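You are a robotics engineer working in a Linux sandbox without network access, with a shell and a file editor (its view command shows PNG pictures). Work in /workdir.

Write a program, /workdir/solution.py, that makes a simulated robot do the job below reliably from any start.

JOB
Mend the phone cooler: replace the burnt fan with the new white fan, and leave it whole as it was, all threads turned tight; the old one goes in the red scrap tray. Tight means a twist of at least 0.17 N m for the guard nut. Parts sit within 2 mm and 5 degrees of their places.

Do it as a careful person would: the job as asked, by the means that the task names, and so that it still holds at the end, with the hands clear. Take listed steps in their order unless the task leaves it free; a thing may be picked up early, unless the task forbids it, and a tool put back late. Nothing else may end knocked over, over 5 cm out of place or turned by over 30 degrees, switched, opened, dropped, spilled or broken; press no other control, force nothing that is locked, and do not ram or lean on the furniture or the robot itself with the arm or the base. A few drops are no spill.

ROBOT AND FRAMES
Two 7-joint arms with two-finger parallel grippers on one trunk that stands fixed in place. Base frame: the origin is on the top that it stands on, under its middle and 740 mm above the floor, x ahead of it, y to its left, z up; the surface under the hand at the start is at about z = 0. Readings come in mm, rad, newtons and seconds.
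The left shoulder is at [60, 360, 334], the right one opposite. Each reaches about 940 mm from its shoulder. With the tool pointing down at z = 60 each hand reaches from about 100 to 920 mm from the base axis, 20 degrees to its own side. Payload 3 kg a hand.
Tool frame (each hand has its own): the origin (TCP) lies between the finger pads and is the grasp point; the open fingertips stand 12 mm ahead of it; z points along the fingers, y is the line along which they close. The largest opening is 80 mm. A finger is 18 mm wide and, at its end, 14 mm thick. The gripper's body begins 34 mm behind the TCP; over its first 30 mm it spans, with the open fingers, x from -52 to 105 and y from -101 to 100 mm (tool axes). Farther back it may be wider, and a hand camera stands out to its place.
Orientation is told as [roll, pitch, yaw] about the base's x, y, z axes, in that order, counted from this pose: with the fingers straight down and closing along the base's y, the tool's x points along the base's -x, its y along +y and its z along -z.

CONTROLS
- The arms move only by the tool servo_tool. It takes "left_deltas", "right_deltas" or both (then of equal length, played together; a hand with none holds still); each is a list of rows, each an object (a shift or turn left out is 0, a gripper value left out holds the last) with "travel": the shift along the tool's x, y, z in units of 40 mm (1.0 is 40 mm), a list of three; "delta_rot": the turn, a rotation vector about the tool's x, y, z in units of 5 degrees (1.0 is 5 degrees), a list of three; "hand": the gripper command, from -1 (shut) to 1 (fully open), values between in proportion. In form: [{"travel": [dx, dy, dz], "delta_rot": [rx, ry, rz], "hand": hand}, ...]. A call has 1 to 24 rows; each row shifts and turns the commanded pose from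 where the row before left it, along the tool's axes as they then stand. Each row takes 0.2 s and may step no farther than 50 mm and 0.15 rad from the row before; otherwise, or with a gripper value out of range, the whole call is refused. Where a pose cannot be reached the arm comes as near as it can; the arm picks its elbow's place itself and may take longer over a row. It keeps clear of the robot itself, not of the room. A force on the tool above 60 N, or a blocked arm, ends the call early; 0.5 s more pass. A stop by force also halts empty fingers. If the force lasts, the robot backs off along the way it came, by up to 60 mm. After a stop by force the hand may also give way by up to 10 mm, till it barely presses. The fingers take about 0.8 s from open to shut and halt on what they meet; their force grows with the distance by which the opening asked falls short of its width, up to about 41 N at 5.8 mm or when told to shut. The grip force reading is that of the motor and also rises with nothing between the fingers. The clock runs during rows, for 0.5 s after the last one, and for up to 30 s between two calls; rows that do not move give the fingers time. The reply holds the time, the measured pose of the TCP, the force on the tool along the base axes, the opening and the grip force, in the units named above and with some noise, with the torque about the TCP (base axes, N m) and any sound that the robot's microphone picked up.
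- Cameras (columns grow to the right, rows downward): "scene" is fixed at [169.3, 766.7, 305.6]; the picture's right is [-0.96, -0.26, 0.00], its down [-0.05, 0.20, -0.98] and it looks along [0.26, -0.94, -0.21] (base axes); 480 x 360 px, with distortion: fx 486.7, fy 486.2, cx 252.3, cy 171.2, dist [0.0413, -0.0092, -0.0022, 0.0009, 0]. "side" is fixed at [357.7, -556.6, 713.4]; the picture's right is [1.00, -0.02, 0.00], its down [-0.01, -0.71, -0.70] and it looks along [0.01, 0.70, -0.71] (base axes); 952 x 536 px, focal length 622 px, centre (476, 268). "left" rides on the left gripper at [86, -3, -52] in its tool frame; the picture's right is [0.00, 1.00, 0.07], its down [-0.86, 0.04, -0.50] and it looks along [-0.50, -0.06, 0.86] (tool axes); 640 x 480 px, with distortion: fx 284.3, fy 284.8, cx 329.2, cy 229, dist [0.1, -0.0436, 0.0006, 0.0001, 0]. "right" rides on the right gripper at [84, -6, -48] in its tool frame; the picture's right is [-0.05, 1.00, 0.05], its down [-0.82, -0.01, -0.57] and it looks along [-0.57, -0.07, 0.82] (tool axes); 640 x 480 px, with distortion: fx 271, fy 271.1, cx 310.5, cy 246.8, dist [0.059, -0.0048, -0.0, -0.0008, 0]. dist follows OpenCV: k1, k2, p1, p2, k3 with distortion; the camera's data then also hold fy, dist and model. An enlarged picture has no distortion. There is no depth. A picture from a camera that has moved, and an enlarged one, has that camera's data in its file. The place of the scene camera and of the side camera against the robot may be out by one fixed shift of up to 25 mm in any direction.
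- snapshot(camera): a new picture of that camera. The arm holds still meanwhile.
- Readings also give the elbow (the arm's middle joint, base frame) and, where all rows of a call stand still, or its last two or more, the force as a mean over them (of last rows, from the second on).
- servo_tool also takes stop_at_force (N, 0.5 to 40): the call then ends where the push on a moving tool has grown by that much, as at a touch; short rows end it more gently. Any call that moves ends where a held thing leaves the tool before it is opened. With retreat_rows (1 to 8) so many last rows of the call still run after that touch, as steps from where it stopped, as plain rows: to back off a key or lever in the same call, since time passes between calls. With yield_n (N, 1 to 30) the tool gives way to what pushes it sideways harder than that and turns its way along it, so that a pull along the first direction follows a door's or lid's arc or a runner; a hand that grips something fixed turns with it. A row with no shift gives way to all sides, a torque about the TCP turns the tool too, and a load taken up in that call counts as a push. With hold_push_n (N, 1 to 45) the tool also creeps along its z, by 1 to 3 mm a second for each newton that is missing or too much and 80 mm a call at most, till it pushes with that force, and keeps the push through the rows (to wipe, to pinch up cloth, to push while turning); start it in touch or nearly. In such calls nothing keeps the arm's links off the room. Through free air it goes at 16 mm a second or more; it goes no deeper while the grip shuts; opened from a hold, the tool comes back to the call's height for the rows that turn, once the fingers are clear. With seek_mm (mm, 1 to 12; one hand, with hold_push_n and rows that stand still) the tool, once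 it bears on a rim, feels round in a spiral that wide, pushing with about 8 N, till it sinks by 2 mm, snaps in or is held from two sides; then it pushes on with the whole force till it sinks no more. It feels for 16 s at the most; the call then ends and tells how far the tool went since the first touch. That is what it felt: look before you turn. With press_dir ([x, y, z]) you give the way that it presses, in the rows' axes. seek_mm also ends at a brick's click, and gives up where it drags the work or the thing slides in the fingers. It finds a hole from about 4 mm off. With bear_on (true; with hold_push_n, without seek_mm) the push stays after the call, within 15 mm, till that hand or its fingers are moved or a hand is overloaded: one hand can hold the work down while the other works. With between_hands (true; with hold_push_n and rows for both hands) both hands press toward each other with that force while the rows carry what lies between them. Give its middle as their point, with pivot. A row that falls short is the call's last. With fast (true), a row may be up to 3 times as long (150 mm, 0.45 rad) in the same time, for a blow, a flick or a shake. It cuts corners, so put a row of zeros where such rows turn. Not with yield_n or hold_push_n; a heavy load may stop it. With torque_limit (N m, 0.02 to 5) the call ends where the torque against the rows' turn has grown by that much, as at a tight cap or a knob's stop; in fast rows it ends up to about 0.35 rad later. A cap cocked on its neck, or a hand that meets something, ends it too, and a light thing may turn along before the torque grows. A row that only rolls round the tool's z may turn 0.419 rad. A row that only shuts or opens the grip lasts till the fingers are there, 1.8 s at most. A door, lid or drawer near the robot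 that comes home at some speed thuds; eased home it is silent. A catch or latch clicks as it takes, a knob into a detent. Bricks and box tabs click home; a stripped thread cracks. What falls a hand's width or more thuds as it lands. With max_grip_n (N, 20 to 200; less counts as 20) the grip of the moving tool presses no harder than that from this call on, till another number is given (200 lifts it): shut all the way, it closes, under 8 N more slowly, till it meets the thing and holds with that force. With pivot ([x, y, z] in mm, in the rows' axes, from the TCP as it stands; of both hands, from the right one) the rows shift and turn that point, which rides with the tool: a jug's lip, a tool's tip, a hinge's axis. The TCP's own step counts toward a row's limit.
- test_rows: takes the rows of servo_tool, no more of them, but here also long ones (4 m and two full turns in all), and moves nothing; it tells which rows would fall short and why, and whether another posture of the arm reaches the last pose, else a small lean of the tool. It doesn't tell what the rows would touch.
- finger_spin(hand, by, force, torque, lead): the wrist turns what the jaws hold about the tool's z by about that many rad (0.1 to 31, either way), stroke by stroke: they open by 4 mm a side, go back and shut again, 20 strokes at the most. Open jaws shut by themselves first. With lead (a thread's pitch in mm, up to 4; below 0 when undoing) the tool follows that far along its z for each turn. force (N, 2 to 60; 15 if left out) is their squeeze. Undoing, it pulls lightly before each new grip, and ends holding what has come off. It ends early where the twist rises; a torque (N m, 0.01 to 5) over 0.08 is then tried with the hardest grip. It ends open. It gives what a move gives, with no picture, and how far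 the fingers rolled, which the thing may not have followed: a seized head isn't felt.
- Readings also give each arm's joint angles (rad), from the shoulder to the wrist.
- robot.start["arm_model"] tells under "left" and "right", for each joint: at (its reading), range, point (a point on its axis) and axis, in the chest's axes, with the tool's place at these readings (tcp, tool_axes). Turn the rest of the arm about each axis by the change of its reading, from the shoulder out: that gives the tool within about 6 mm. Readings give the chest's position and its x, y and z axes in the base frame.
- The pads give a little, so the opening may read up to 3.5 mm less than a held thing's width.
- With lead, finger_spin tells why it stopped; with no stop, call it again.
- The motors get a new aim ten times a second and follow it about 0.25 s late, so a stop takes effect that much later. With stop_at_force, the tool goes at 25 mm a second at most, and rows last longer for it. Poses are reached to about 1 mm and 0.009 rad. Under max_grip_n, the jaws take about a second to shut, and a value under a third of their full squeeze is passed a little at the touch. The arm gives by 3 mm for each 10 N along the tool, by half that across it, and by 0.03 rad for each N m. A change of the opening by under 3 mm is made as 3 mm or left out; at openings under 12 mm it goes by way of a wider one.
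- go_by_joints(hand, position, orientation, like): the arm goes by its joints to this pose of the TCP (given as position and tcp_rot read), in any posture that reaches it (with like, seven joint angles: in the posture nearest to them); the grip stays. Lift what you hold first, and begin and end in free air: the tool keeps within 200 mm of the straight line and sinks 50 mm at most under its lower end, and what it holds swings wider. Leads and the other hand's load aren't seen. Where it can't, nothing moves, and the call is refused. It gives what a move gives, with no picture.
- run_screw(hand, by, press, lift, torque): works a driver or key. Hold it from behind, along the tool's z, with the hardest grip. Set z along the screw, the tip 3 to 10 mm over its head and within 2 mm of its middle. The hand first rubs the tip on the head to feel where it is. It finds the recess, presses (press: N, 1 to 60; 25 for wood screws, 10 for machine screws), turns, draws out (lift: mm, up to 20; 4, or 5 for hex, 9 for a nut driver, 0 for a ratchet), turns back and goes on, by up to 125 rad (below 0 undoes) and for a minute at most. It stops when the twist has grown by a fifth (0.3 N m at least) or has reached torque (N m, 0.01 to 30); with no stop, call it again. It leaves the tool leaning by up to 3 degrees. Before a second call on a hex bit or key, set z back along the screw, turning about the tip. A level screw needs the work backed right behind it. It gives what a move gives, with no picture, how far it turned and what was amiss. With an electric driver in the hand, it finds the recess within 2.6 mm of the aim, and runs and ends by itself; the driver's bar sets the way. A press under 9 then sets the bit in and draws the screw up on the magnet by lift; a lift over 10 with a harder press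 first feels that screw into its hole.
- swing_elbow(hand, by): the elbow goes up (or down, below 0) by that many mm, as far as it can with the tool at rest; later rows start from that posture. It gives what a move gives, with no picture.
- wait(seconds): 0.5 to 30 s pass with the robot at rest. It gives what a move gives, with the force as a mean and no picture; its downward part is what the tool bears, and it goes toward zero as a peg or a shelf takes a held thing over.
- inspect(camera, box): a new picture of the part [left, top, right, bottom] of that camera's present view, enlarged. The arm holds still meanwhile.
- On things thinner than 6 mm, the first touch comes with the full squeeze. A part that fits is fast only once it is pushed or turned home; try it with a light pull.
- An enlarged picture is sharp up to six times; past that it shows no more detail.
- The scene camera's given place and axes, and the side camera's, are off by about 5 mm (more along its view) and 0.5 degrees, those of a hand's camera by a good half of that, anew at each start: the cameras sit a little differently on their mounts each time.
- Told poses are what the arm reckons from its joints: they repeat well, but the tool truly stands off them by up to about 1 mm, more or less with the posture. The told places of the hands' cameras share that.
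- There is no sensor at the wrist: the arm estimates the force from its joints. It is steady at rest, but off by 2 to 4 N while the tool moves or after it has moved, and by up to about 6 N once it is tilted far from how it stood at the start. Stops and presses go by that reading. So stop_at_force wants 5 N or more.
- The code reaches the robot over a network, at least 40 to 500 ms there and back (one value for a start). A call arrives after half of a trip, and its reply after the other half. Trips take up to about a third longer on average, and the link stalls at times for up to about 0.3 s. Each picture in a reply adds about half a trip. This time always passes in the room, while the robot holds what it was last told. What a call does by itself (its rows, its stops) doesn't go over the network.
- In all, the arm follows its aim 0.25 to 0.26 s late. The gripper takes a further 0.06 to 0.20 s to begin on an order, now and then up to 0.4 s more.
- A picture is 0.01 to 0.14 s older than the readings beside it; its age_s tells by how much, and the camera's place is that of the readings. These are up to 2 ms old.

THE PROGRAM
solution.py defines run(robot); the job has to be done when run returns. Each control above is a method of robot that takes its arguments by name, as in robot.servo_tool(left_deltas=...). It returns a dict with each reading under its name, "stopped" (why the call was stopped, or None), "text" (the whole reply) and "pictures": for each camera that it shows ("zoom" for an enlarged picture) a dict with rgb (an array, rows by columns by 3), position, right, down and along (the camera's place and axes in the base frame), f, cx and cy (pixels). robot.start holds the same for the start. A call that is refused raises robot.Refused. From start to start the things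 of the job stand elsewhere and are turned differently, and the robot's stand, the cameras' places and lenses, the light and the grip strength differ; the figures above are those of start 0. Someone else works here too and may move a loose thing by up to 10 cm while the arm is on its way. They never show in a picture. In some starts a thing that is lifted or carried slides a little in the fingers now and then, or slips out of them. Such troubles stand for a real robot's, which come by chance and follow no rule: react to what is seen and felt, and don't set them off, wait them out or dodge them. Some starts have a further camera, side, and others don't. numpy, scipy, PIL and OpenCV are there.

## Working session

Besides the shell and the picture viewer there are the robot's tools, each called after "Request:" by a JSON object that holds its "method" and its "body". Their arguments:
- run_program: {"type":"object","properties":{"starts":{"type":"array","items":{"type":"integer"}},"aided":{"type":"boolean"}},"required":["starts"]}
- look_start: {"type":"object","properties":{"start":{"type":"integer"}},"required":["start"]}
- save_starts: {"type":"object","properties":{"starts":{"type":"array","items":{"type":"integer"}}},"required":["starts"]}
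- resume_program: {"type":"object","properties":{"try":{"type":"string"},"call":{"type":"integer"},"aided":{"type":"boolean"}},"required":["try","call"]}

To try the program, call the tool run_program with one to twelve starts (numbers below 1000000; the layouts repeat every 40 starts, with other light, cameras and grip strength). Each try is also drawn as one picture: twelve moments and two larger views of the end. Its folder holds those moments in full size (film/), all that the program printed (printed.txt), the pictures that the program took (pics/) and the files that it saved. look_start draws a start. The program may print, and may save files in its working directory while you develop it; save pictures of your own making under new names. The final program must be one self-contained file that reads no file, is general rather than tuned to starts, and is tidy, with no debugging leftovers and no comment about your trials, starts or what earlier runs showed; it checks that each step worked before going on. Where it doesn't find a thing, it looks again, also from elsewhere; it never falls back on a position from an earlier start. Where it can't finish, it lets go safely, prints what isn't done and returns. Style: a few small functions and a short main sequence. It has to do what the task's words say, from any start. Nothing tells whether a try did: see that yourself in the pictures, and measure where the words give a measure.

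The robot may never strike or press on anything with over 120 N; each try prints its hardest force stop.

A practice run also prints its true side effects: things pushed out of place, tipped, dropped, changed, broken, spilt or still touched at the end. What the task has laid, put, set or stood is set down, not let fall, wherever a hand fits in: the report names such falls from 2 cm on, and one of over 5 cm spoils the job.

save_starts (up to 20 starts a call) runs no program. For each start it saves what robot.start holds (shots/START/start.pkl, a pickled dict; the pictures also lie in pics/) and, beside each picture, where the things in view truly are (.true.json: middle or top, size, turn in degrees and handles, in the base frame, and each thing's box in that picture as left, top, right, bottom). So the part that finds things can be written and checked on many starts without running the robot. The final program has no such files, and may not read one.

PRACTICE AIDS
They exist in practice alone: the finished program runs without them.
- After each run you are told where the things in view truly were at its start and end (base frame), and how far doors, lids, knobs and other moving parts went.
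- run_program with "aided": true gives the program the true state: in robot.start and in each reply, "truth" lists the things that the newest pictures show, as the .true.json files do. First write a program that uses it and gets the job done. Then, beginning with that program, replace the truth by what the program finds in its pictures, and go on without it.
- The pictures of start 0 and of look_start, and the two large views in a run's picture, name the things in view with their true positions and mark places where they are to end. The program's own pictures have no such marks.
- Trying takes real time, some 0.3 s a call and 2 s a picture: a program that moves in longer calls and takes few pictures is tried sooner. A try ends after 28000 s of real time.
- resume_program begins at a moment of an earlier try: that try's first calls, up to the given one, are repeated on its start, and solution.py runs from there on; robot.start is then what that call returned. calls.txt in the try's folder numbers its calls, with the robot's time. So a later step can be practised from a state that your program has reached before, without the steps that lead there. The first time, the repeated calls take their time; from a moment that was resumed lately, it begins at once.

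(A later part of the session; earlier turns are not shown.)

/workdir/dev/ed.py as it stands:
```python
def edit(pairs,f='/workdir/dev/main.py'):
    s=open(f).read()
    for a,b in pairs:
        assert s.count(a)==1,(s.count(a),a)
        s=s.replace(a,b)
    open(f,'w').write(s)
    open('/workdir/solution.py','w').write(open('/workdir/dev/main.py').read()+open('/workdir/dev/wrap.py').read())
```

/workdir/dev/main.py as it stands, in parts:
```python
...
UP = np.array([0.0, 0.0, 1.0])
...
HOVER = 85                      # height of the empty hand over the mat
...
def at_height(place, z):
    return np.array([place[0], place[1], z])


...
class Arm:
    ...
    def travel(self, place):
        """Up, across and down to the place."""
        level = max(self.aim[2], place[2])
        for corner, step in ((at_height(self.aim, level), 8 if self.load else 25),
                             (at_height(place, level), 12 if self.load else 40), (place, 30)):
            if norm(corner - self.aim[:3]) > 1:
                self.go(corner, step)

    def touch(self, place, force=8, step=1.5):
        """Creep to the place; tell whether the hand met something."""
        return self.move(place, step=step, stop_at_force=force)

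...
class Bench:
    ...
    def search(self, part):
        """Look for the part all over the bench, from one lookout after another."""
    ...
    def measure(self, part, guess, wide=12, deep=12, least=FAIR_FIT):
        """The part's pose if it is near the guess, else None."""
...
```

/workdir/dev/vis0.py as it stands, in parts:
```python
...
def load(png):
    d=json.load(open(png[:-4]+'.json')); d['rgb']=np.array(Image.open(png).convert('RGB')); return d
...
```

Request:
{"method": "run_program", "body": {"starts": [223,230,231,232,233,234,235,236,237,238], "aided": true}}

```text
start 223: the program ran to its end; ended at 815 s after 529 calls; force stops 0; side effects: none; picture: runs/050_start223/film.png
truly, at the start (base frame, mm): heat sink middle [328.0, -29.0, 23.0], turned -97.0 degrees; white fan middle [317.0, -204.0, 13.0], turned -166.0 degrees; fan shroud middle [328.0, -29.0, 27.0], turned -97.0 degrees; fan guard middle [328.0, -29.0, 43.0], turned -97.0 degrees; guard nut middle [328.0, -29.0, 55.0], turned 106.0 degrees; burnt fan middle [328.0, -29.0, 31.0], turned -97.0 degrees; red scrap tray top [361.0, 168.0, 13.0], turned -66.0 degrees; phone cooler leaflet middle [600.0, 61.0, 129.0], turned -93.0 degrees; parts bin middle [539.0, -491.0, 62.0], turned -98.0 degrees; red scrap tray middle [361.0, 168.0, 23.0], turned -66.0 degrees
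truly, at the end (base frame, mm): heat sink middle [328.0, -29.0, 23.0], turned -97.0 degrees; white fan middle [328.0, -29.0, 31.0], turned -167.0 degrees; fan shroud middle [328.0, -29.0, 27.0], turned -100.0 degrees; fan guard middle [328.0, -29.0, 42.0], turned -101.0 degrees; guard nut middle [328.0, -29.0, 53.0], turned -59.0 degrees; burnt fan middle [360.0, 167.0, 18.0], turned -97.0 degrees; red scrap tray top [361.0, 168.0, 13.0], turned -66.0 degrees; cooler foot middle [328.0, -29.0, 32.0], turned -99.0 degrees; repair pallet middle [297.0, -26.0, 5.0], turned -97.0 degrees; red scrap tray middle [361.0, 168.0, 23.0], turned -66.0 degrees; phone cooler leaflet middle [600.0, 61.0, 129.0], turned -93.0 degrees; parts bin middle [539.0, -491.0, 62.0], turned -98.0 degrees; parts bin middle [518.0, -675.0, 62.0], turned -97.0 degrees
OFFSET 0.0
The nut bears a twist of 0.42 N m.
The cooler is mended.

start 230: the program ran to its end; ended at 715 s after 590 calls; force stops 0; side effects: none; picture: runs/050_start230/film.png
truly, at the start (base frame, mm): white fan middle [322.0, -210.0, 17.0], turned -83.0 degrees; fan shroud middle [345.0, 11.0, 30.0], turned -97.0 degrees; fan guard middle [345.0, 11.0, 46.0], turned -97.0 degrees; guard nut middle [345.0, 11.0, 56.0], turned -97.0 degrees; burnt fan middle [345.0, 11.0, 34.0], turned -97.0 degrees; red scrap tray top [392.0, 214.0, 16.0], turned 90.0 degrees; phone cooler leaflet middle [597.0, 94.0, 132.0], turned -89.0 degrees; parts bin middle [543.0, -438.0, 59.0], turned -103.0 degrees; red scrap tray middle [392.0, 214.0, 25.0], turned 90.0 degrees
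truly, at the end (base frame, mm): heat sink middle [345.0, 10.0, 26.0], turned -99.0 degrees; white fan middle [345.0, 10.0, 34.0], turned -85.0 degrees; fan shroud middle [346.0, 11.0, 30.0], turned -101.0 degrees; fan guard middle [345.0, 11.0, 46.0], turned -102.0 degrees; guard nut middle [345.0, 10.0, 56.0], turned 122.0 degrees; burnt fan middle [390.0, 210.0, 20.0], turned -96.0 degrees; red scrap tray top [392.0, 214.0, 16.0], turned 90.0 degrees; cooler foot middle [345.0, 10.0, 35.0], turned -99.0 degrees; repair pallet middle [314.0, 14.0, 8.0], turned -97.0 degrees; red scrap tray middle [392.0, 214.0, 25.0], turned 90.0 degrees; phone cooler leaflet middle [597.0, 94.0, 132.0], turned -89.0 degrees; parts bin middle [543.0, -438.0, 59.0], turned -103.0 degrees; parts bin middle [525.0, -659.0, 59.0], turned -101.0 degrees
OFFSET 0.0
The nut bears a twist of 0.55 N m.
The cooler is mended.

start 231: the program ran to its end; ended at 571 s after 473 calls; force stops 0; side effects: none; picture: runs/050_start231/film.png
truly, at the start (base frame, mm): heat sink middle [268.0, -16.0, 23.0], turned -92.0 degrees; white fan middle [268.0, -195.0, 14.0], turned -97.0 degrees; fan shroud middle [268.0, -16.0, 27.0], turned -92.0 degrees; fan guard middle [268.0, -16.0, 42.0], turned -92.0 degrees; guard nut middle [268.0, -16.0, 53.0], turned -97.0 degrees; burnt fan middle [268.0, -16.0, 31.0], turned -92.0 degrees; red scrap tray top [305.0, 202.0, 13.0], turned 89.0 degrees; phone cooler leaflet middle [505.0, -21.0, 130.0], turned -84.0 degrees; red scrap tray middle [305.0, 202.0, 23.0], turned 89.0 degrees; cooler foot middle [268.0, -16.0, 32.0], turned -92.0 degrees; parts bin middle [513.0, -477.0, 63.0], turned -92.0 degrees; repair pallet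 middle [237.0, -15.0, 6.0], turned -92.0 degrees
truly, at the end (base frame, mm): heat sink middle [266.0, -12.0, 23.0], turned -95.0 degrees; white fan middle [266.0, -12.0, 31.0], turned -100.0 degrees; fan shroud middle [266.0, -12.0, 27.0], turned -96.0 degrees; fan guard middle [266.0, -12.0, 42.0], turned -97.0 degrees; guard nut middle [266.0, -12.0, 52.0], turned -96.0 degrees; burnt fan middle [305.0, 204.0, 18.0], turned -91.0 degrees; red scrap tray top [303.0, 205.0, 13.0], turned 89.0 degrees; cooler foot middle [266.0, -12.0, 32.0], turned -94.0 degrees; repair pallet middle [236.0, -11.0, 6.0], turned -92.0 degrees; phone cooler leaflet middle [505.0, -21.0, 130.0], turned -84.0 degrees; red scrap tray middle [303.0, 205.0, 23.0], turned 89.0 degrees; parts bin middle [513.0, -477.0, 63.0], turned -92.0 degrees; parts bin middle [481.0, -646.0, 63.0], turned -95.0 degrees
OFFSET 1.8
The nut bears a twist of 0.44 N m.
The cooler is mended.

start 232: the program ran to its end; ended at 661 s after 517 calls; force stops 0; side effects: none; picture: runs/050_start232/film.png
truly, at the start (base frame, mm): white fan middle [364.0, -159.0, 8.0], turned 150.0 degrees; fan shroud middle [366.0, 35.0, 20.0], turned -96.0 degrees; fan guard middle [366.0, 35.0, 35.0], turned -96.0 degrees; guard nut middle [366.0, 35.0, 44.0], turned -96.0 degrees; burnt fan middle [366.0, 35.0, 24.0], turned -96.0 degrees; red scrap tray top [379.0, 245.0, 8.0], turned 100.0 degrees; phone cooler leaflet middle [596.0, 5.0, 125.0], turned -86.0 degrees; parts bin middle [584.0, -439.0, 59.0], turned -96.0 degrees; red scrap tray middle [379.0, 245.0, 18.0], turned 100.0 degrees; cooler foot middle [366.0, 35.0, 25.0], turned -96.0 degrees
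truly, at the end (base frame, mm): heat sink middle [366.0, 35.0, 16.0], turned -100.0 degrees; white fan middle [366.0, 35.0, 24.0], turned 140.0 degrees; fan shroud middle [367.0, 35.0, 20.0], turned -102.0 degrees; fan guard middle [366.0, 35.0, 35.0], turned -105.0 degrees; guard nut middle [366.0, 35.0, 44.0], turned -180.0 degrees; burnt fan middle [378.0, 254.0, 12.0], turned -92.0 degrees; red scrap tray top [379.0, 248.0, 8.0], turned 100.0 degrees; cooler foot middle [366.0, 35.0, 25.0], turned -98.0 degrees; repair pallet middle [338.0, 38.0, 0.0], turned -96.0 degrees; phone cooler leaflet middle [596.0, 5.0, 125.0], turned -86.0 degrees; red scrap tray middle [379.0, 248.0, 18.0], turned 100.0 degrees; parts bin middle [553.0, -617.0, 59.0], turned -93.0 degrees; parts bin middle [584.0, -439.0, 59.0], turned -96.0 degrees
OFFSET 1.8
The nut bears a twist of 0.48 N m.
The cooler is mended.

start 233: the program ran to its end; ended at 805 s after 545 calls; force stops 0; side effects: none; picture: runs/050_start233/film.png
truly, at the start (base frame, mm): white fan middle [389.0, -202.0, 9.0], turned 12.0 degrees; fan shroud middle [362.0, 3.0, 21.0], turned -85.0 degrees; fan guard middle [362.0, 3.0, 36.0], turned -85.0 degrees; guard nut middle [362.0, 3.0, 47.0], turned 83.0 degrees; burnt fan middle [362.0, 3.0, 25.0], turned -85.0 degrees; red scrap tray top [348.0, 217.0, 8.0], turned -107.0 degrees; phone cooler leaflet middle [603.0, 78.0, 125.0], turned -86.0 degrees; parts bin middle [617.0, -402.0, 58.0], turned -98.0 degrees; red scrap tray middle [348.0, 217.0, 17.0], turned -107.0 degrees; cooler foot middle [362.0, 3.0, 26.0], turned -85.0 degrees; repair pallet middle [333.0, 1.0, 1.0], turned -85.0 degrees; parts bin middle [678.0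, -593.0, 58.0], turned -85.0 degrees
truly, at the end (base frame, mm): heat sink middle [362.0, 3.0, 17.0], turned -91.0 degrees; white fan middle [362.0, 4.0, 25.0], turned 6.0 degrees; fan shroud middle [363.0, 3.0, 21.0], turned -89.0 degrees; fan guard middle [363.0, 3.0, 36.0], turned -97.0 degrees; guard nut middle [362.0, 3.0, 46.0], turned -167.0 degrees; burnt fan middle [350.0, 220.0, 12.0], turned -84.0 degrees; red scrap tray top [348.0, 217.0, 8.0], turned -107.0 degrees; cooler foot middle [362.0, 3.0, 26.0], turned -87.0 degrees; repair pallet middle [333.0, 1.0, 1.0], turned -85.0 degrees; phone cooler leaflet middle [603.0, 78.0, 125.0], turned -86.0 degrees; red scrap tray middle [348.0, 217.0, 17.0], turned -107.0 degrees; parts bin middle [617.0, -402.0, 58.0], turned -98.0 degrees
OFFSET 1.2
The nut bears a twist of 0.24 N m.
The cooler is mended.

start 234: the program ran to its end; ended at 703 s after 547 calls; force stops 0; side effects: none; picture: runs/050_start234/film.png
truly, at the start (base frame, mm): heat sink middle [344.0, 88.0, 23.0], turned -92.0 degrees; white fan middle [349.0, -115.0, 15.0], turned 91.0 degrees; fan shroud middle [344.0, 88.0, 27.0], turned -92.0 degrees; fan guard middle [344.0, 88.0, 42.0], turned -92.0 degrees; guard nut middle [344.0, 88.0, 52.0], turned -132.0 degrees; burnt fan middle [344.0, 88.0, 31.0], turned -92.0 degrees; red scrap tray top [372.0, 264.0, 14.0], turned 0.0 degrees; phone cooler leaflet middle [579.0, 62.0, 132.0], turned -96.0 degrees; red scrap tray middle [372.0, 264.0, 24.0], turned 0.0 degrees; parts bin middle [598.0, -369.0, 62.0], turned -92.0 degrees; blue t-shirt middle [309.0, 692.0, 43.0], its own corners (two of the hem, then the upper outer ends) [[216.0, 687.0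, 2.0], [320.0, 710.0, 1.0], [225.0, 569.0, 11.0], [243.0, 754.0, 0.0]], the middle of its top edge [418.0, 658.0, 3.0], 12% lying open; cooler foot middle [344.0, 88.0, 32.0], turned -92.0 degrees
truly, at the end (base frame, mm): heat sink middle [344.0, 89.0, 23.0], turned -95.0 degrees; white fan middle [343.0, 89.0, 31.0], turned 88.0 degrees; fan shroud middle [344.0, 89.0, 27.0], turned -96.0 degrees; fan guard middle [343.0, 89.0, 42.0], turned -100.0 degrees; guard nut middle [343.0, 89.0, 51.0], turned -163.0 degrees; burnt fan middle [371.0, 267.0, 19.0], turned -92.0 degrees; red scrap tray top [371.0, 264.0, 14.0], turned 0.0 degrees; cooler foot middle [343.0, 89.0, 32.0], turned -94.0 degrees; repair pallet middle [315.0, 89.0, 7.0], turned -92.0 degrees; phone cooler leaflet middle [579.0, 62.0, 132.0], turned -96.0 degrees; red scrap tray middle [371.0, 264.0, 24.0], turned 0.0 degrees; parts bin middle [594.0, -539.0, 62.0], turned -92.0 degrees; parts bin middle [598.0, -369.0, 62.0], turned -92.0 degrees
OFFSET 1.2
The nut bears a twist of 0.35 N m.
The cooler is mended.

start 235: the program ran to its end; ended at 968 s after 645 calls; force stops 0; side effects: none; picture: runs/050_start235/film.png
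truly, at the start (base frame, mm): heat sink middle [349.0, 175.0, 20.0], turned -90.0 degrees; white fan middle [340.0, -253.0, 10.0], turned -107.0 degrees; fan shroud middle [350.0, 175.0, 24.0], turned -91.0 degrees; fan guard middle [350.0, 174.0, 40.0], turned -91.0 degrees; guard nut middle [350.0, 175.0, 50.0], turned -90.0 degrees; burnt fan middle [349.0, 175.0, 28.0], turned -90.0 degrees; red scrap tray top [402.0, 278.0, 10.0], turned 78.0 degrees; phone cooler leaflet middle [638.0, 77.0, 126.0], turned -95.0 degrees; blue t-shirt middle [362.0, 634.0, 37.0], its own corners (two of the hem, then the upper outer ends) [[268.0, 635.0, -4.0], [374.0, 651.0, -5.0], [271.0, 517.0, 6.0], [300.0, 700.0, -6.0]], the middle of its top edge [468.0, 593.0, -2.0], 12% lying open; repair pallet middle [332.0, 32.0, 2.0], turned -95.0 degrees; cooler foot middle [350.0, 175.0, 29.0], turned -90.0 degrees; red scrap tray middle [402.0, 278.0, 20.0], turned 78.0 degrees
truly, at the end (base frame, mm): heat sink middle [350.0, 175.0, 20.0], turned -89.0 degrees; white fan middle [350.0, 175.0, 28.0], turned -100.0 degrees; fan shroud middle [350.0, 175.0, 24.0], turned -88.0 degrees; fan guard middle [349.0, 175.0, 40.0], turned -88.0 degrees; guard nut middle [350.0, 175.0, 50.0], turned 174.0 degrees; burnt fan middle [401.0, 277.0, 14.0], turned -92.0 degrees; red scrap tray top [402.0, 278.0, 10.0], turned 78.0 degrees; cooler foot middle [350.0, 175.0, 29.0], turned -88.0 degrees; red scrap tray middle [402.0, 278.0, 20.0], turned 78.0 degrees; repair pallet middle [332.0, 32.0, 2.0], turned -95.0 degrees; phone cooler leaflet middle [638.0, 77.0, 126.0], turned -95.0 degrees; parts bin middle [570.0, -612.0, 58.0], turned -95.0 degrees; parts bin middle [580.0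, -418.0, 58.0], turned -86.0 degrees
Trouble: missed the nut
OFFSET 1.2
The nut bears a twist of 0.46 N m.
The cooler is mended.

start 236: the program ran to its end; ended at 804 s after 514 calls; force stops 0; side effects: none; picture: runs/050_start236/film.png
truly, at the start (base frame, mm): white fan middle [262.0, -144.0, 14.0], turned -131.0 degrees; fan shroud middle [258.0, 47.0, 27.0], turned -96.0 degrees; fan guard middle [258.0, 47.0, 43.0], turned -96.0 degrees; guard nut middle [258.0, 47.0, 53.0], turned 151.0 degrees; burnt fan middle [258.0, 47.0, 31.0], turned -96.0 degrees; red scrap tray top [283.0, 262.0, 13.0], turned 58.0 degrees; phone cooler leaflet middle [466.0, -5.0, 130.0], turned -97.0 degrees; parts bin middle [451.0, -388.0, 60.0], turned -88.0 degrees; cooler foot middle [258.0, 47.0, 32.0], turned -96.0 degrees; red scrap tray middle [283.0, 262.0, 24.0], turned 58.0 degrees; blue t-shirt middle [270.0, 652.0, 41.0], its own corners (two of the hem, then the upper outer ends) [[176.0, 654.0, 0.0], [282.0, 669.0, -1.0], [176.0, 536.0, 9.0], [208.0, 718.0, -2.0]], the middle of its top edge [375.0, 609.0, 1.0], 12% lying open; repair pallet middle [227.0, 50.0, 6.0], turned -96.0 degrees
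truly, at the end (base frame, mm): heat sink middle [257.0, 47.0, 23.0], turned -115.0 degrees; white fan middle [257.0, 47.0, 31.0], turned -134.0 degrees; fan shroud middle [257.0, 47.0, 27.0], turned -101.0 degrees; fan guard middle [257.0, 47.0, 42.0], turned -101.0 degrees; guard nut middle [257.0, 47.0, 52.0], turned -157.0 degrees; burnt fan middle [285.0, 259.0, 18.0], turned -97.0 degrees; red scrap tray top [283.0, 262.0, 13.0], turned 58.0 degrees; cooler foot middle [257.0, 47.0, 32.0], turned -98.0 degrees; repair pallet middle [227.0, 50.0, 6.0], turned -96.0 degrees; phone cooler leaflet middle [466.0, -5.0, 130.0], turned -97.0 degrees; red scrap tray middle [283.0, 262.0, 24.0], turned 58.0 degrees; parts bin middle [412.0, -589.0, 60.0], turned -96.0 degrees; parts bin middle [451.0, -388.0, 60.0], turned -88.0 degrees
OFFSET 1.2
The nut bears a twist of 0.48 N m.
The cooler is mended.

start 237: the program ran to its end; ended at 698 s after 575 calls; force stops 0; side effects: none; picture: runs/050_start237/film.png
truly, at the start (base frame, mm): heat sink middle [296.0, 12.0, 15.0], turned -91.0 degrees; white fan middle [303.0, -165.0, 7.0], turned 153.0 degrees; fan shroud middle [296.0, 12.0, 19.0], turned -91.0 degrees; fan guard middle [296.0, 12.0, 33.0], turned -91.0 degrees; guard nut middle [296.0, 12.0, 44.0], turned 53.0 degrees; burnt fan middle [296.0, 12.0, 23.0], turned -91.0 degrees; red scrap tray top [324.0, 218.0, 7.0], turned 86.0 degrees; phone cooler leaflet middle [541.0, 66.0, 124.0], turned -83.0 degrees; parts bin middle [523.0, -407.0, 59.0], turned -71.0 degrees; red scrap tray middle [324.0, 218.0, 18.0], turned 86.0 degrees; cooler foot middle [296.0, 12.0, 24.0], turned -91.0 degrees
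truly, at the end (base frame, mm): heat sink middle [296.0, 12.0, 15.0], turned -97.0 degrees; white fan middle [296.0, 12.0, 23.0], turned 147.0 degrees; fan shroud middle [296.0, 12.0, 19.0], turned -95.0 degrees; fan guard middle [296.0, 12.0, 33.0], turned -97.0 degrees; guard nut middle [296.0, 12.0, 42.0], turned -70.0 degrees; burnt fan middle [326.0, 221.0, 11.0], turned -91.0 degrees; red scrap tray top [325.0, 219.0, 7.0], turned 86.0 degrees; cooler foot middle [296.0, 12.0, 24.0], turned -93.0 degrees; repair pallet middle [268.0, 12.0, -1.0], turned -91.0 degrees; phone cooler leaflet middle [541.0, 66.0, 124.0], turned -83.0 degrees; red scrap tray middle [325.0, 219.0, 18.0], turned 86.0 degrees; parts bin middle [523.0, -407.0, 59.0], turned -71.0 degrees; parts bin middle [554.0, -612.0, 59.0], turned -91.0 degrees
OFFSET 1.2
The nut bears a twist of 0.36 N m.
The cooler is mended.

start 238: the program ran to its end; ended at 565 s after 487 calls; force stops 0; side effects: none; picture: runs/050_start238/film.png
truly, at the start (base frame, mm): white fan middle [332.0, -201.0, 17.0], turned 129.0 degrees; fan shroud middle [321.0, 42.0, 30.0], turned -85.0 degrees; fan guard middle [321.0, 42.0, 46.0], turned -85.0 degrees; guard nut middle [321.0, 42.0, 58.0], turned 68.0 degrees; red scrap tray top [316.0, 240.0, 16.0], turned -7.0 degrees; parts bin middle [605.0, -346.0, 62.0], turned -71.0 degrees; phone cooler leaflet middle [525.0, 144.0, 132.0], turned -83.0 degrees; parts bin middle [644.0, -551.0, 62.0], turned -85.0 degrees; red scrap tray middle [316.0, 240.0, 26.0], turned -7.0 degrees
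truly, at the end (base frame, mm): heat sink middle [322.0, 41.0, 26.0], turned -86.0 degrees; white fan middle [322.0, 41.0, 34.0], turned 125.0 degrees; fan shroud middle [322.0, 41.0, 30.0], turned -84.0 degrees; fan guard middle [322.0, 41.0, 46.0], turned -83.0 degrees; guard nut middle [322.0, 41.0, 56.0], turned -119.0 degrees; red scrap tray top [316.0, 240.0, 16.0], turned -7.0 degrees; cooler foot middle [322.0, 41.0, 35.0], turned -86.0 degrees; repair pallet middle [291.0, 38.0, 8.0], turned -85.0 degrees; phone cooler leaflet middle [525.0, 144.0, 132.0], turned -83.0 degrees; red scrap tray middle [316.0, 240.0, 26.0], turned -7.0 degrees; parts bin middle [644.0, -551.0, 62.0], turned -85.0 degrees; parts bin middle [605.0, -346.0, 62.0], turned -71.0 degrees
OFFSET 1.2
The nut bears a twist of 0.63 N m.
The cooler is mended.
```

```bash
cd /workdir && for s in 223 230 231 232 233 234 235 236 237 238; do echo "$s: "; grep -A2 seek_mm runs/050_start$s/log.txt | sed "s/{'hold_push_n': 8, 'seek_mm': 2}//; s/ F\[[^]]*\] Tz [^ ]*//; s/the left tool went since the first touch//; s/  */ /g" | grep -v "\] nest" | cut -c1-170; done; for s in 233 234; do echo -n "$s: "; grep TWIST runs/050_start$s/log.txt | tail -14 | awk '{printf "%s@%s>%s ", $2,-$4,$6}'; echo; done
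```

```text
223: 
 t407.7 [328.7 -29.6 41.7] yaw 0 off [ 0.7 -0.1 -19.9] op 45.8 row 2 it sank and bears again, or is held from two sides [': [0.6, 0.5, -19.6]']
 t409.3 [328.7 -29.7 41.7] yaw 0 off [ 0. -0.1 8. ] op 45.8 {'stop_at_force': 8} row 4 FORCE 
 [56] white fan [328.7 -30.1 35.1] [-0.3 -0.2 0. ] sc 0.42 rel [ 0.5 -0.4 -57.6] err [-0.3 -0.1 -0.9] tt0
--
 t469.8 [330. -29. 41.4] yaw 0 off [ 0.9 0.6 -7. ] op 59.3 row 2 it sank and bears again, or is held from two sides [': [0.1, 1.3, -7.2]']
 t471.4 [330.1 -29. 41.4] yaw 0 off [0.1 0. 8. ] op 59.3 {'stop_at_force': 8} row 4 FORCE 
 [64] cover [329.5 -29.2 46.8] [-0.1 0. 0. ] sc 0.60 rel [ -0.4 -0.4 -46.2] err [ 0.5 -0.2 -0.2] tt0
230: 
 t362.2 [344.7 9.9 45. ] yaw -0 off [ 1.2 0.5 -19.6] op 46.5 row 2 it sank and bears again, or is held from two sides [': [1.0, 0.6, -19.5]']
 t363.5 [344.7 9.7 45. ] yaw -0 off [ 0. -0.2 8. ] op 46.5 {'stop_at_force': 8} row 4 FORCE 
 [61] white fan [344.9 9.3 38.5] [-0.4 0. 0. ] sc 0.43 rel [ 0.3 -0.6 -57.5] err [-0.1 0.3 -0.5] tt0
231: 
 t396.1 [266.8 -13.4 67.1] yaw 0 off [-1.2 1.3 -3.2] op 22.8 [': [-1.9, 1.9, -3.0]']
 t397.3 [266.8 -13.8 67.2] yaw 0 off [ 0. -0.4 8.1] op 22.8 {'stop_at_force': 8} row 4 FORCE 
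232: 
 t435.7 [364.7 34.7 59.3] yaw -1 off [-2.4 -1.2 -2.3] op 21.6 [': [-2.8, -0.9, -2.3]']
 t437.1 [364.7 34.5 59.4] yaw -0 off [ 0. -0.2 8.1] op 21.6 {'stop_at_force': 8} row 4 FORCE 
233: 
 t379.4 [362. 2.4 36.3] yaw -0 off [ -0.2 -0.9 -18.4] op 43.8 row 2 it sank and bears again, or is held from two sides [': [-0.1, -0.6, -18.5]']
 t380.9 [362.1 2.3 36.3] yaw -0 off [ 0.1 -0.1 8. ] op 43.8 {'stop_at_force': 8} row 4 FORCE 
 [54] white fan [362.5 2.3 29.5] [ 0.2 -0.4 0. ] sc 0.44 rel [ 0.4 -0.3 -59.2] err [ 0.5 0.3 -0.5] tt0
234: 
 t341.5 [342.4 88.6 41.4] yaw -1 off [ -1.4 0.1 -17.6] op 43.5 [': [-1.1, 0.4, 0.0]']
 t342.9 [342.3 89.1 41.5] yaw -0 off [-0.1 0.5 8.1] op 43.5 {'stop_at_force': 8} row 3 FORCE 
 [54] white fan [342.5 89.4 35. ] [ 0.1 -0.2 0. ] sc 0.43 rel [ 1.2 -0.7 -59.8] err [ 0.5 0.4 -0. ] tt0
235: 
 t491.0 [360.8 28.4 38.8] yaw -1 off [ -0.8 -0.4 -19.2] op 45.8 [': [-1.4, -1.0, 0.1]']
 t492.4 [360.7 28.4 38.9] yaw 0 off [-0.1 0. 8.1] op 45.8 {'stop_at_force': 8} row 3 FORCE 
 [68] white fan [361.7 28.3 32.6] [-0. -0. 0.] sc 0.40 rel [ 1.5 0.4 -58.7] err [-0.3 -0.7 -0.4] tt0
--
 t551.8 [361.3 29.2 38.8] yaw -0 off [-0.5 0.6 -7.2] op 59.2 row 2 it sank and bears again, or is held from two sides [': [-0.7, 1.3, -7.2]']
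 t553.4 [361.2 29. 38.8] yaw -0 off [-0.1 -0.2 8. ] op 59.2 {'stop_at_force': 8} row 4 FORCE 
 [76] cover [361.6 28.6 44. ] [0.2 0.3 0. ] sc 0.59 rel [ 0.5 -0.6 -46.3] err [-0.4 -0.4 -0. ] tt0
236: 
 t409.0 [257.5 48.1 40.1] yaw 0 off [ 0.2 1.5 -19.3] op 45.4 row 2 it sank and bears again, or is held from two sides [': [0.2, 1.3, -19.1]']
 t410.6 [257.6 48. 40.2] yaw 0 off [ 0.1 -0.1 8.1] op 45.8 {'stop_at_force': 8} row 3 FORCE 
 [54] white fan [257.4 47.9 35. ] [-0.5 0.4 0. ] sc 0.37 rel [ -0.4 -0.3 -59.1] err [-0.6 -0.1 0. ] tt0
--
 t474.3 [258. 45.7 41.4] yaw 0 off [ 0.2 -1. -6.9] op 57.2 row 2 it sank and bears again, or is held from two sides [': [0.0, -0.4, -7.0]']
 t475.8 [257.9 45.8 41.4] yaw 0 off [-0.1 0.1 8. ] op 57.2 {'stop_at_force': 8} row 3 FORCE 
 [62] cover [257.7 45.7 46.3] [-0.4 0. 0. ] sc 0.59 rel [ 0.1 0.1 -47.9] err [-0.3 -0.3 -0.7] tt0
237: 
238: 
 t333.1 [322.3 42.5 44.3] yaw -0 off [-0. 1.9 -7.4] op 59.3 row 2 it sank and bears again, or is held from two sides [': [-0.1, 2.1, -7.2]']
 t334.2 [322.3 42.4 44.3] yaw -0 off [ 0. -0.1 8. ] op 59.3 {'stop_at_force': 8} row 3 FORCE 
 [61] cover [322.7 42.5 50.1] [0.1 0. 0. ] sc 0.63 rel [ 0.1 0.6 -47. ] err [-0.3 0.5 0.1] tt0
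233: 0.00@172>159.0 -0.03@166>-5.0 0.00@160>-164.0 0.01@155>42.0 0.02@178>-134.0 0.01@172>54.0 0.12@166>-112.0 0.21@65>-160.0 0.26@155>-164.0 0.15@106>-165.0 0.21@70>-166.0 -0.01@56>-166.0 0.16@18>-166.0 0.24@155>-167.0 
234: -0.02@172>-51.0 -0.02@166>143.0 0.01@160>-17.0 -0.10@155>-171.0 0.01@178>12.0 0.00@172>-159.0 -0.03@166>35.0 0.14@160>-116.0 0.29@41>-143.0 0.44@21>-151.0 0.27@37>-158.0 0.31@37>-159.0 0.35@35>-160.0 0.33@155>-163.0 
```

```bash
cd /workdir && for r in 036 037 040 045 048 050; do echo -n "$r: "; for d in runs/${r}_*; do echo -n "$(sed -n '/STEP fit_fan/,/STEP fit_nut/p' $d/log.txt | grep -c seek_mm) "; done; echo; done; for s in 223 230 233 234 235 236; do ./lg 050_start$s "STEP fit_fan" 12 150 | grep -B3 -m1 "FORCE" ; grep -m1 -A3 "STEP fit_fan" runs/050_start$s/log.txt | grep nest | cut -c1-50; done
```

```text
036: 0 0 0 0 0 0 0 0 0 0 
037: 0 0 0 0 0 0 0 0 0 0 0 
040: 0 0 0 0 0 0 0 0 0 0 
045: 2 0 1 1 0 1 2 0 2 1 1 2 
048: 1 1 1 0 1 1 1 2 1 1 
050: 2 1 0 0 1 1 2 2 0 1 
 t387.1 [ 316.7 -204.4 24.1] yaw 0 off [0. 0.3 0.3] op 45.8 
 [54] heat sink [328.3 -30.5 25.9] [0. 0. 0.] sc 0.41 rel [-38.7 -0.6 -51. ] err [ 0.3 -0.5 -0.1] tt0
 [55] white fan [327.7 -30. 69.8] [-0.1 0.1 0. ] sc 0.46 rel [-0. -0.4 -6.5] err [-0.3 0. -0.2] tt0
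 t403.3 [327.8 -30.3 61.6] yaw 0 off [-0.3 -0.9 29.1] op 45.8 F8 row 10 FORCE 
  [48] nest [327.9 -29.1  13.5] [ 0.   0.  83.2] s
 t343.7 [ 321.7 -210.9 27.3] yaw -0 off [-0.1 -0.6 0.4] op 46.8 
 [59] heat sink [343.5 9.7 29.1] [0. 0. 0.] sc 0.37 rel [-40.3 0.5 -50.5] err [-0.5 -0.3 -0.9] tt0
 [60] white fan [345.6 10.2 73.3] [-0.5 0.2 0. ] sc 0.45 rel [ 0.7 0.4 -6.2] err [ 0.6 0.2 -0.7] tt0
 t358.0 [343.5 9.3 64.6] yaw -0 off [-0. -0.1 29.3] op 46.5 F8 row 10 FORCE 
  [53] nest [345.    9.9  16.4] [ 0.   0.  83.4] s
 t359.8 [ 389.4 -202. 19.8] yaw -0 off [ 0.2 -0.2 0.4] op 43.8 
 [52] heat sink [362.7 3.4 20.7] [0. 0. 0.] sc 0.38 rel [-39.4 0.5 -48.2] err [ 0.7 0.4 -0.3] tt0
 [53] white fan [362.5 3.3 62.1] [-0. -0.1 0. ] sc 0.43 rel [ 0.2 0.1 -6.9] err [0.5 0.3 0.1] tt0
 t375.7 [362. 3.1 54.7] yaw -0 off [-0.2 -0.3 27.2] op 43.8 F8 row 10 FORCE 
  [46] nest [362.3   3.5   8.7] [0.  0.  4.4] sc 0
 t308.8 [ 349.3 -115.2 25.1] yaw 0 off [ 0.3 -0.4 -0. ] op 43.5 
 [52] heat sink [344. 88.9 26.6] [0. 0. 0.] sc 0.36 rel [-39.1 0.1 -47.9] err [ 0. -0.1 -0.4] tt0
 [53] white fan [344.6 88.2 68.3] [ 0.1 -0. 0. ] sc 0.45 rel [ 0.4 -0. -6.5] err [ 0.6 0.2 -0.7] tt0
 t322.9 [343.4 88.3 59. ] yaw 0 off [-0.4 -0.3 25.9] op 43.5 F8 row 10 FORCE 
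  [46] nest [344.4  88.3  15.1] [ 0.   0.  88.4] s
 t453.3 [ 339.7 -253.7 21.2] yaw 0 off [-0.3 -0.6 0.5] op 46.0 
 [66] heat sink [362.2 27.9 23.4] [0. 0. 0.] sc 0.36 rel [-39.8 -0.8 -50.5] err [ 0.2 -0.1 0.4] tt0
 [67] white fan [363.4 29. 67.8] [0.1 0. 0. ] sc 0.44 rel [ 0.8 -0.3 -6. ] err [ 0.4 -0. -0.2] tt0
 t472.1 [361.6 28.5 58. ] yaw 0 off [ 0.1 -0.4 28.6] op 46.0 F8 row 11 FORCE 
  [59] nest [362.4  29.1  10.7] [ 0.   0.  84.9] s
 t387.4 [ 262.2 -144.8 22.9] yaw 0 off [-0.1 -0.6 -0.5] op 45.4 
 [52] heat sink [258. 47.4 26.1] [0. 0. 0.] sc 0.40 rel [-39.7 -0.4 -47.9] err [0. 0.4 0.1] tt0
 [53] white fan [257.7 47.4 68.8] [-0.4 0. 0. ] sc 0.36 rel [ 0.1 0.3 -5.4] err [ 0.7 0.4 -0.2] tt0
 t403.9 [257.1 46.7 59.4] yaw 0 off [-0.1 0.2 28. ] op 45.4 F8 row 9 FORCE 
  [46] nest [256.7  46.2  13.6] [ 0.   0.  83.6] s
```

```bash
cd /workdir && grep -n -A12 "def lower" dev/main_v040.py; grep -n -A20 "def mount" dev/main_v040.py; for s in 200 201 202 204; do ./lg 040_start$s "STEP fit_fan" 30 120 | grep FORCE; done
```

```text
425:    def lower(self, goal):
426-        """Lower the held part till it bears; tell how far its top stays above the goal."""
427-        arm = self.arm
428-        held = self.measure(arm.load, arm.place - arm.hold, wide=8, deep=8)
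429-        if held is not None:
430-            arm.hold = arm.place - held[:3]
431-            if arm.load is self.cover and self.camera.view.match(self.hem, held[None], 2) < 0.3:
432-                self.part_cover()
433-        arm.go(at_height(goal + arm.hold, arm.aim[2]))
434-        arm.touch(goal + arm.hold - 6 * UP, step=2)
435-        return (arm.place - arm.hold - goal)[2]
436-
437-    def release(self):
600:    def mount(self, part, below):
601-        """Thread the part over the post, down onto the part below it."""
602-        if below.pose is None:
603-            self.check_bare(below)
604-        self.pick(part)
605-        self.peer_at(below.pose)
606-        below.pose = self.measure(below, below.pose, wide=8, deep=6)
607-        require(below.pose is not None, 'the cooler has moved')
608-        post = below.pose
609-        if norm((post - self.nest.pose)[:2]) < 3:
610-            post = (post + self.nest.pose) / 2
611-        self.carry(post)
612-        short = self.lower(at_height(post, self.mat + part.top))
613-        require(part is self.nut or short < self.nut.top - part.top,
614-                f'the {part.name} does not go over the post')
615-        self.release()
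616-
617-    def press_home(self, part):
618-        """Push on the part's rim with both fingertips, and see that it sits."""
619-        top = self.locate(part)[:3] + FINGERTIP * UP
620-        self.arm.grip(part.width - 14)
 t344.5 [358.1 42. 44. ] yaw 0 off [0.6 0.4 5.6] op 45.8 F8 row 19 FORCE 
 t355.0 [359.3 41.1 50.1] yaw 0 off [ 0.9 -0.6 11.8] op 32.8 F22 row 15 FORCE 
 t382.7 [358.5 41.1 44.9] yaw -0 off [ 0.1 -0.6 2.6] op 57.2 F8 row 24 FORCE 
 t392.8 [359. 40.2 61. ] yaw -0 off [ 0.4 -0.8 11.7] op 44.2 F22 row 13 FORCE 
 t322.6 [255.8 39.8 63.6] yaw -0 off [-0.7 -0.1 25.5] op 48.1 F8 row 10 FORCE 
 t331.7 [257.8 39.6 50.7] yaw -0 off [ 0.2 -0.2 12.3] op 35.1 F22 row 13 FORCE 
 t356.8 [257.6 39. 51.1] yaw -0 off [ 0.3 -0.5 7.1] op 60.5 F8 row 22 FORCE 
 t366.3 [257.7 38.7 62.1] yaw -0 off [ 0.7 -0.9 11.9] op 46.5 F22 row 14 FORCE 
 t362.8 [349. -2.5 40.3] yaw 0 off [-0.4 -0.6 5.9] op 47.9 F8 row 20 FORCE 
 t373.5 [349.6 -3.1 47.1] yaw 0 off [ 0.6 -0.7 12.4] op 36.0 F22 row 13 FORCE 
 t401.8 [349.8 -1.9 39.5] yaw 0 off [ 0.1 -0. 6.2] op 60.7 F8 row 3 FORCE 
 t412.3 [350.1 -3. 58.6] yaw 0 off [ 0.6 -0.8 12. ] op 46.9 F22 row 15 FORCE 
 t361.0 [340. -2.8 33.1] yaw 0 off [0.7 0.1 6.2] op 42.2 F8 row 18 FORCE 
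 t372.0 [340.3 -3.4 39.2] yaw 0 off [ 0.5 -0.5 12.8] op 29.3 F22 row 14 FORCE 
 t400.0 [339.5 -3.4 33. ] yaw 0 off [ 0.2 -0.7 4.2] op 52.8 F8 row 24 FORCE 
 t410.4 [339.4 -4.2 49.5] yaw 0 off [ 0.2 -0.7 12.6] op 39.6 F22 row 14 FORCE 
```

```bash
cd /workdir && for r in 036 037 040 045 048 050; do echo -n "$r: "; for d in runs/${r}_*; do echo -n "$(sed -n '/STEP fit_fan/,/STEP fit_cover/p' $d/log.txt | grep -m1 "FORCE" | sed 's/.*off \[\([^]]*\)\].*/\1/' | awk '{printf "%d", $3}') "; done; echo; done; diff <(sed -n '/^class Arm/,/^class Camera/p' dev/main_v040.py) <(sed -n '/^class Arm/,/^class Camera/p' dev/main.py)
```

```text
036: 6 5 24 5 5 5 24 26 24 6 
037: 24 5 5 5 5 24 6 24 5 33 24 
040: 5 25 5  6 25 6 5 33 5 
045: 29 9 8 28 8 30 27 9 29 27 9 27 
048: 27 9 8  9 29 27 27 1 9 
050: 29 29 9 8 27 25 28 28 8 9 
21a22,25
>     def load_top(self):
>         return self.place - self.hold
> 
>     @property
57c61
<                              (at_height(place, level), 20 if self.load else 40), (place, 30)):
---
>                              (at_height(place, level), 12 if self.load else 40), (place, 30)):
63a68,73
> 
>     def feel_for_hole(self):
>         """Circle with a light push till the held part sinks in, and follow it down."""
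>         self.send([{}] * 2, self.aim, hold_push_n=8, seek_mm=2)
>         self.aim[:3] = self.place
>         self.touch(self.place - 8 * UP)
```

```bash
cd /workdir && python - <<'EOF'
import json,glob,collections
seen=collections.defaultdict(dict)
for f in glob.glob('shots/*/pics/*.true.json'):
    n=int(f.split('/')[1]); t=json.load(open(f)); t=t.get('things',t) if isinstance(t,dict) else t
    for x in t:
        if 'tilt' in x: seen[x['name']][n]=x['tilt']
for k,v in seen.items(): print(k,len(v),len({n%40 for n in v}),collections.Counter(v.values()).most_common(8))
t=json.load(open('shots/300/pics/000_side.true.json')); t=t.get('things',t) if isinstance(t,dict) else t
print([x for x in t if x['name']=='white fan'])
EOF
python - <<'EOF'
import sys; sys.path.insert(0,'/workdir/dev'); sys.path.insert(0,'/workdir')
import pickle,cv2
D=pickle.load(open('/workdir/runs/050_start236/data.pkl','rb'))
im=cv2.imdecode(D[2]['jpg'],1) if D[2]['pic']['f']<600 else cv2.imdecode(D[1]['jpg'],1)
print(im.shape)
h,w=im.shape[:2]
cv2.imwrite('/workdir/v/m.png',cv2.resize(im[h*35//100:,w*15//100:w*75//100][::-1,::-1,::-1],None,fx=1.8,fy=1.8,interpolation=cv2.INTER_CUBIC))
EOF
```

```text
white fan 80 40 [(0, 80)]
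fan shroud 80 40 [(0, 76), (8, 4)]
fan guard 80 40 [(0, 76), (8, 4)]
guard nut 80 40 [(0, 76), (8, 4)]
burnt fan 78 39 [(0, 74), (8, 4)]
phone cooler leaflet 80 40 [(0, 80)]
red scrap tray 79 40 [(0, 79)]
cooler foot 67 38 [(0, 64), (8, 3)]
parts bin 67 38 [(0, 67)]
repair pallet 56 35 [(0, 56)]
heat sink 55 32 [(0, 52), (8, 3)]
[{'name': 'white fan', 'centre': [312.0, -214.0, 11.0], 'size': [46.0, 46.0, 9.0], 'yaw': -174.0, 'tilt': 0, 'foot_top_z': [7.0, 15.0], 'box': [398, 415, 442, 458]}]
(480, 640, 3)
```

View /workdir/v/m.png

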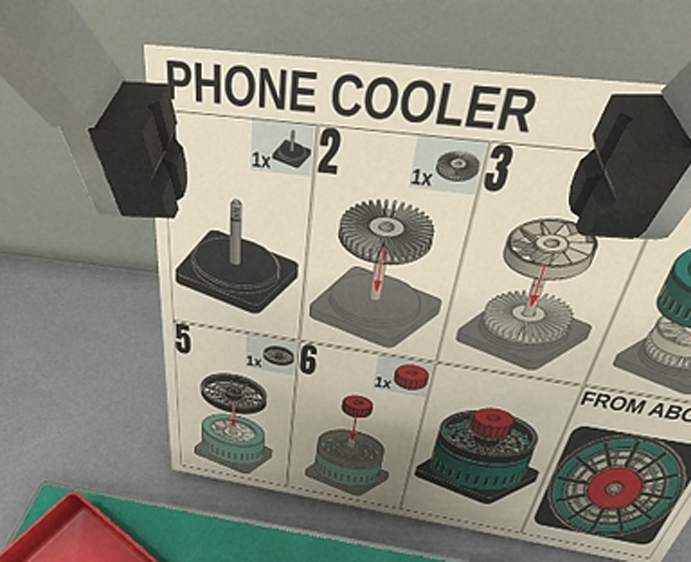

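```bash
cd /workdir && python - <<'EOF'
import glob,re,numpy as np
out={'undo_nut':[],'remove_cover':[]}
for r in sorted(glob.glob('runs/03[6-7]*')+glob.glob('runs/04[058]*')+glob.glob('runs/05*')):
    st=''; last={}
    for l in open(r+'/log.txt'):
        if l.startswith('STEP'): st=l.split()[1]
        m=re.search(r't[\d.]+ \[([^\]]*)\].*FORCE',l)
        if m and st in out: last[st]=np.array(m.group(1).split(),float)
    for k,p in last.items(): out[k].append((int(np.hypot(*(p[:2]-[60,360]))),int(np.hypot(*(p[:2]-[60,-360]))),int(p[0]),int(p[1]),r[5:]))
for k,v in out.items(): print(k,len(v),sorted(v)[:6],sorted(v,key=lambda a:a[1])[:3],sorted(v,key=lambda a:a[2])[:3],sep='\n')
EOF
```

```text
undo_nut
62
[(260, 558, 237, 169, '050_start236'), (289, 520, 235, 129, '045_start217'), (301, 475, 201, 94, '037_start37'), (303, 470, 198, 90, '050_start237'), (323, 538, 286, 128, '050_start235'), (331, 571, 316, 150, '040_start201')]
[(532, 274, 230, -144, '045_start213'), (523, 281, 228, -135, '037_start31'), (535, 291, 251, -140, '045_start216')]
[(442, 325, 192, -62, '040_start209'), (373, 395, 195, 11, '036_start26'), (303, 470, 198, 90, '050_start237')]
remove_cover
63
[(272, 598, 277, 197, '050_start234'), (293, 500, 220, 113, '037_start38'), (294, 499, 220, 113, '050_start238'), (294, 525, 246, 131, '045_start239'), (296, 527, 249, 132, '037_start39'), (299, 476, 200, 95, '040_start209')]
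[(583, 267, 264, -186, '040_start203'), (483, 288, 194, -104, '045_start216'), (512, 294, 234, -122, '036_start20')]
[(483, 288, 194, -104, '045_start216'), (299, 476, 200, 95, '040_start209'), (454, 324, 205, -70, '050_start236')]
```

```bash
cd /workdir && cat > dev/e17.py <<'EOF'
from ed import edit
edit([("""        for _ in range(5):
            guess = self.search(part) if part.pose is None else part.pose
            self.arm.travel(at_height(guess, self.mat + HOVER))
            part.pose = self.measure(part, guess)
            if part.pose is not None and norm(part.pose[:2] - guess[:2]) < 6:
                return part.pose
""","""        pose = part.pose
        for _ in range(5):
            guess = self.search(part) if pose is None else pose
            self.arm.travel(at_height(guess, self.mat + HOVER))
            pose = self.measure(part, guess)
            if pose is not None and norm(pose[:2] - guess[:2]) < 6:
                part.pose = pose
                return pose
"""),
("arm.touch(goal + arm.hold - arm.load.height * UP, step=2)","arm.touch(goal + arm.hold - arm.load.height * UP)"),
])
EOF
cd dev && python e17.py && cd .. && python - <<'EOF'
import ast,re,collections
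s=open('dev/main.py').read(); t=ast.parse(s)
names=[n.name for n in ast.walk(t) if isinstance(n,(ast.FunctionDef,ast.ClassDef))]+re.findall(r'\b[A-Z_]{2,}\b',s)+re.findall(r'self\.(\w+) =',s)
print([n for n in set(names) if len(re.findall(r'\b%s\b'%n,s))<2])
print(sorted([(n.end_lineno-n.lineno+1,n.name) for n in ast.walk(t) if isinstance(n,ast.FunctionDef)])[-8:])
print(len(s.split('\n')))
EOF
sed -n '/def check_bare/,/def level_cover/p' dev/main.py
```

```text
['RETR_EXTERNAL', 'CHAIN_APPROX_SIMPLE', 'MORPH_OPEN']
[(15, 'move_cooler'), (16, 'pick'), (17, 'mount'), (17, 'tighten_nut'), (18, 'run'), (19, 'calibrate'), (22, 'search'), (27, '__init__')]
761
    def check_bare(self, part):
        """See that the part is now the top of the stack."""
        part.pose = at_height(self.nest.pose, self.mat + part.top)
        require(self.sits(part, self.locate(part)), f'the {part.name} does not sit right')

    def clear_away(self, part):
        """Set the part aside if it is on the cooler or close to it."""
        if norm((self.locate(part) - self.nest.pose)[:2]) < 70:
            self.pick(part)
            self.set_aside()

    def cover_is_whole(self):
        """Whether the shroud is under the guard."""
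        pose = self.locate(self.cover)
        return self.camera.view.vent_contrast(self.cover, pose) > 0.06

    def remove_cover(self):
        self.clear_away(self.cover)
        if not self.cover_is_whole():
            self.clear_away(self.shroud)
        self.check_bare(self.burnt)

    def scrap_fan(self):
        """Set the burnt fan down in the middle of the tray."""
        floor = self.find_tray()
        self.pick(self.burnt)
        self.peer_at(floor)
        require(self.camera.look().warm_share(floor[None], 36)[0] > 0.9, 'the tray has moved')
        self.carry(floor)
        require(self.lower(floor + self.burnt.height * UP) < 12, 'something is in the tray')
        self.release()
        require(norm(self.locate(self.burnt)[:2] - floor[:2]) < 35, 'the fan is not in the tray')

    def on_post(self, part):
        return norm((self.locate(self.nest) - self.locate(part))[:2]) < 4

    def mount(self, part, below, gap=4):
        """Thread the part over the post, down to within the gap of the part below it."""
        if below.pose is None:
            self.check_bare(below)
        self.pick(part)
        self.peer_at(below.pose)
        below.pose = self.measure(below, below.pose, wide=8, deep=6)
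        require(below.pose is not None, 'the cooler has moved')
        post = below.pose
        if norm((post - self.nest.pose)[:2]) < 3:
            post = (post + self.nest.pose) / 2
        self.carry(post)
        if self.lower(at_height(post, self.mat + part.top)) > gap:
            self.arm.feel_for_hole()
            require(self.arm.load_top[2] < self.mat + max(part.top + gap, self.nut.top),
                    f'the {part.name} does not go over the post')
        self.release()

    def fit(self, part, below):
        """Mount the part, push on its rim with both fingertips, and see that it sits."""
        if not (self.on_post(part) and self.sits(part, part.pose)):
            self.mount(part, below)
        top = self.locate(part)[:3] + FINGERTIP * UP
        self.arm.grip(part.width - 14)
        self.arm.go(top + 5 * UP, step=12)
        self.arm.touch(top - 12 * UP, force=22, step=1)
        require(self.sits(part, self.locate(part)), f'the {part.name} does not sit right')

    def fit_fan(self):
        self.fit(self.white, self.sink)

    def fit_cover(self):
        if self.cover_is_whole():
            self.fit(self.cover, self.white)
        else:
            self.clear_away(self.cover)
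            self.fit(self.shroud, self.white)
            self.fit(self.cover, self.shroud)
        require(self.cover_is_whole(), 'the shroud is missing')

    def fit_nut(self):
        if not self.on_post(self.nut):
            self.mount(self.nut, self.cover, gap=self.thread + 1.2)
            require(self.on_post(self.nut), 'the nut is not on the post')
        if tilt(self.nut.pose) > 4:
            self.undo_nut()
            raise Trouble('the nut was not square on the post')

    def level_cover(self):
```

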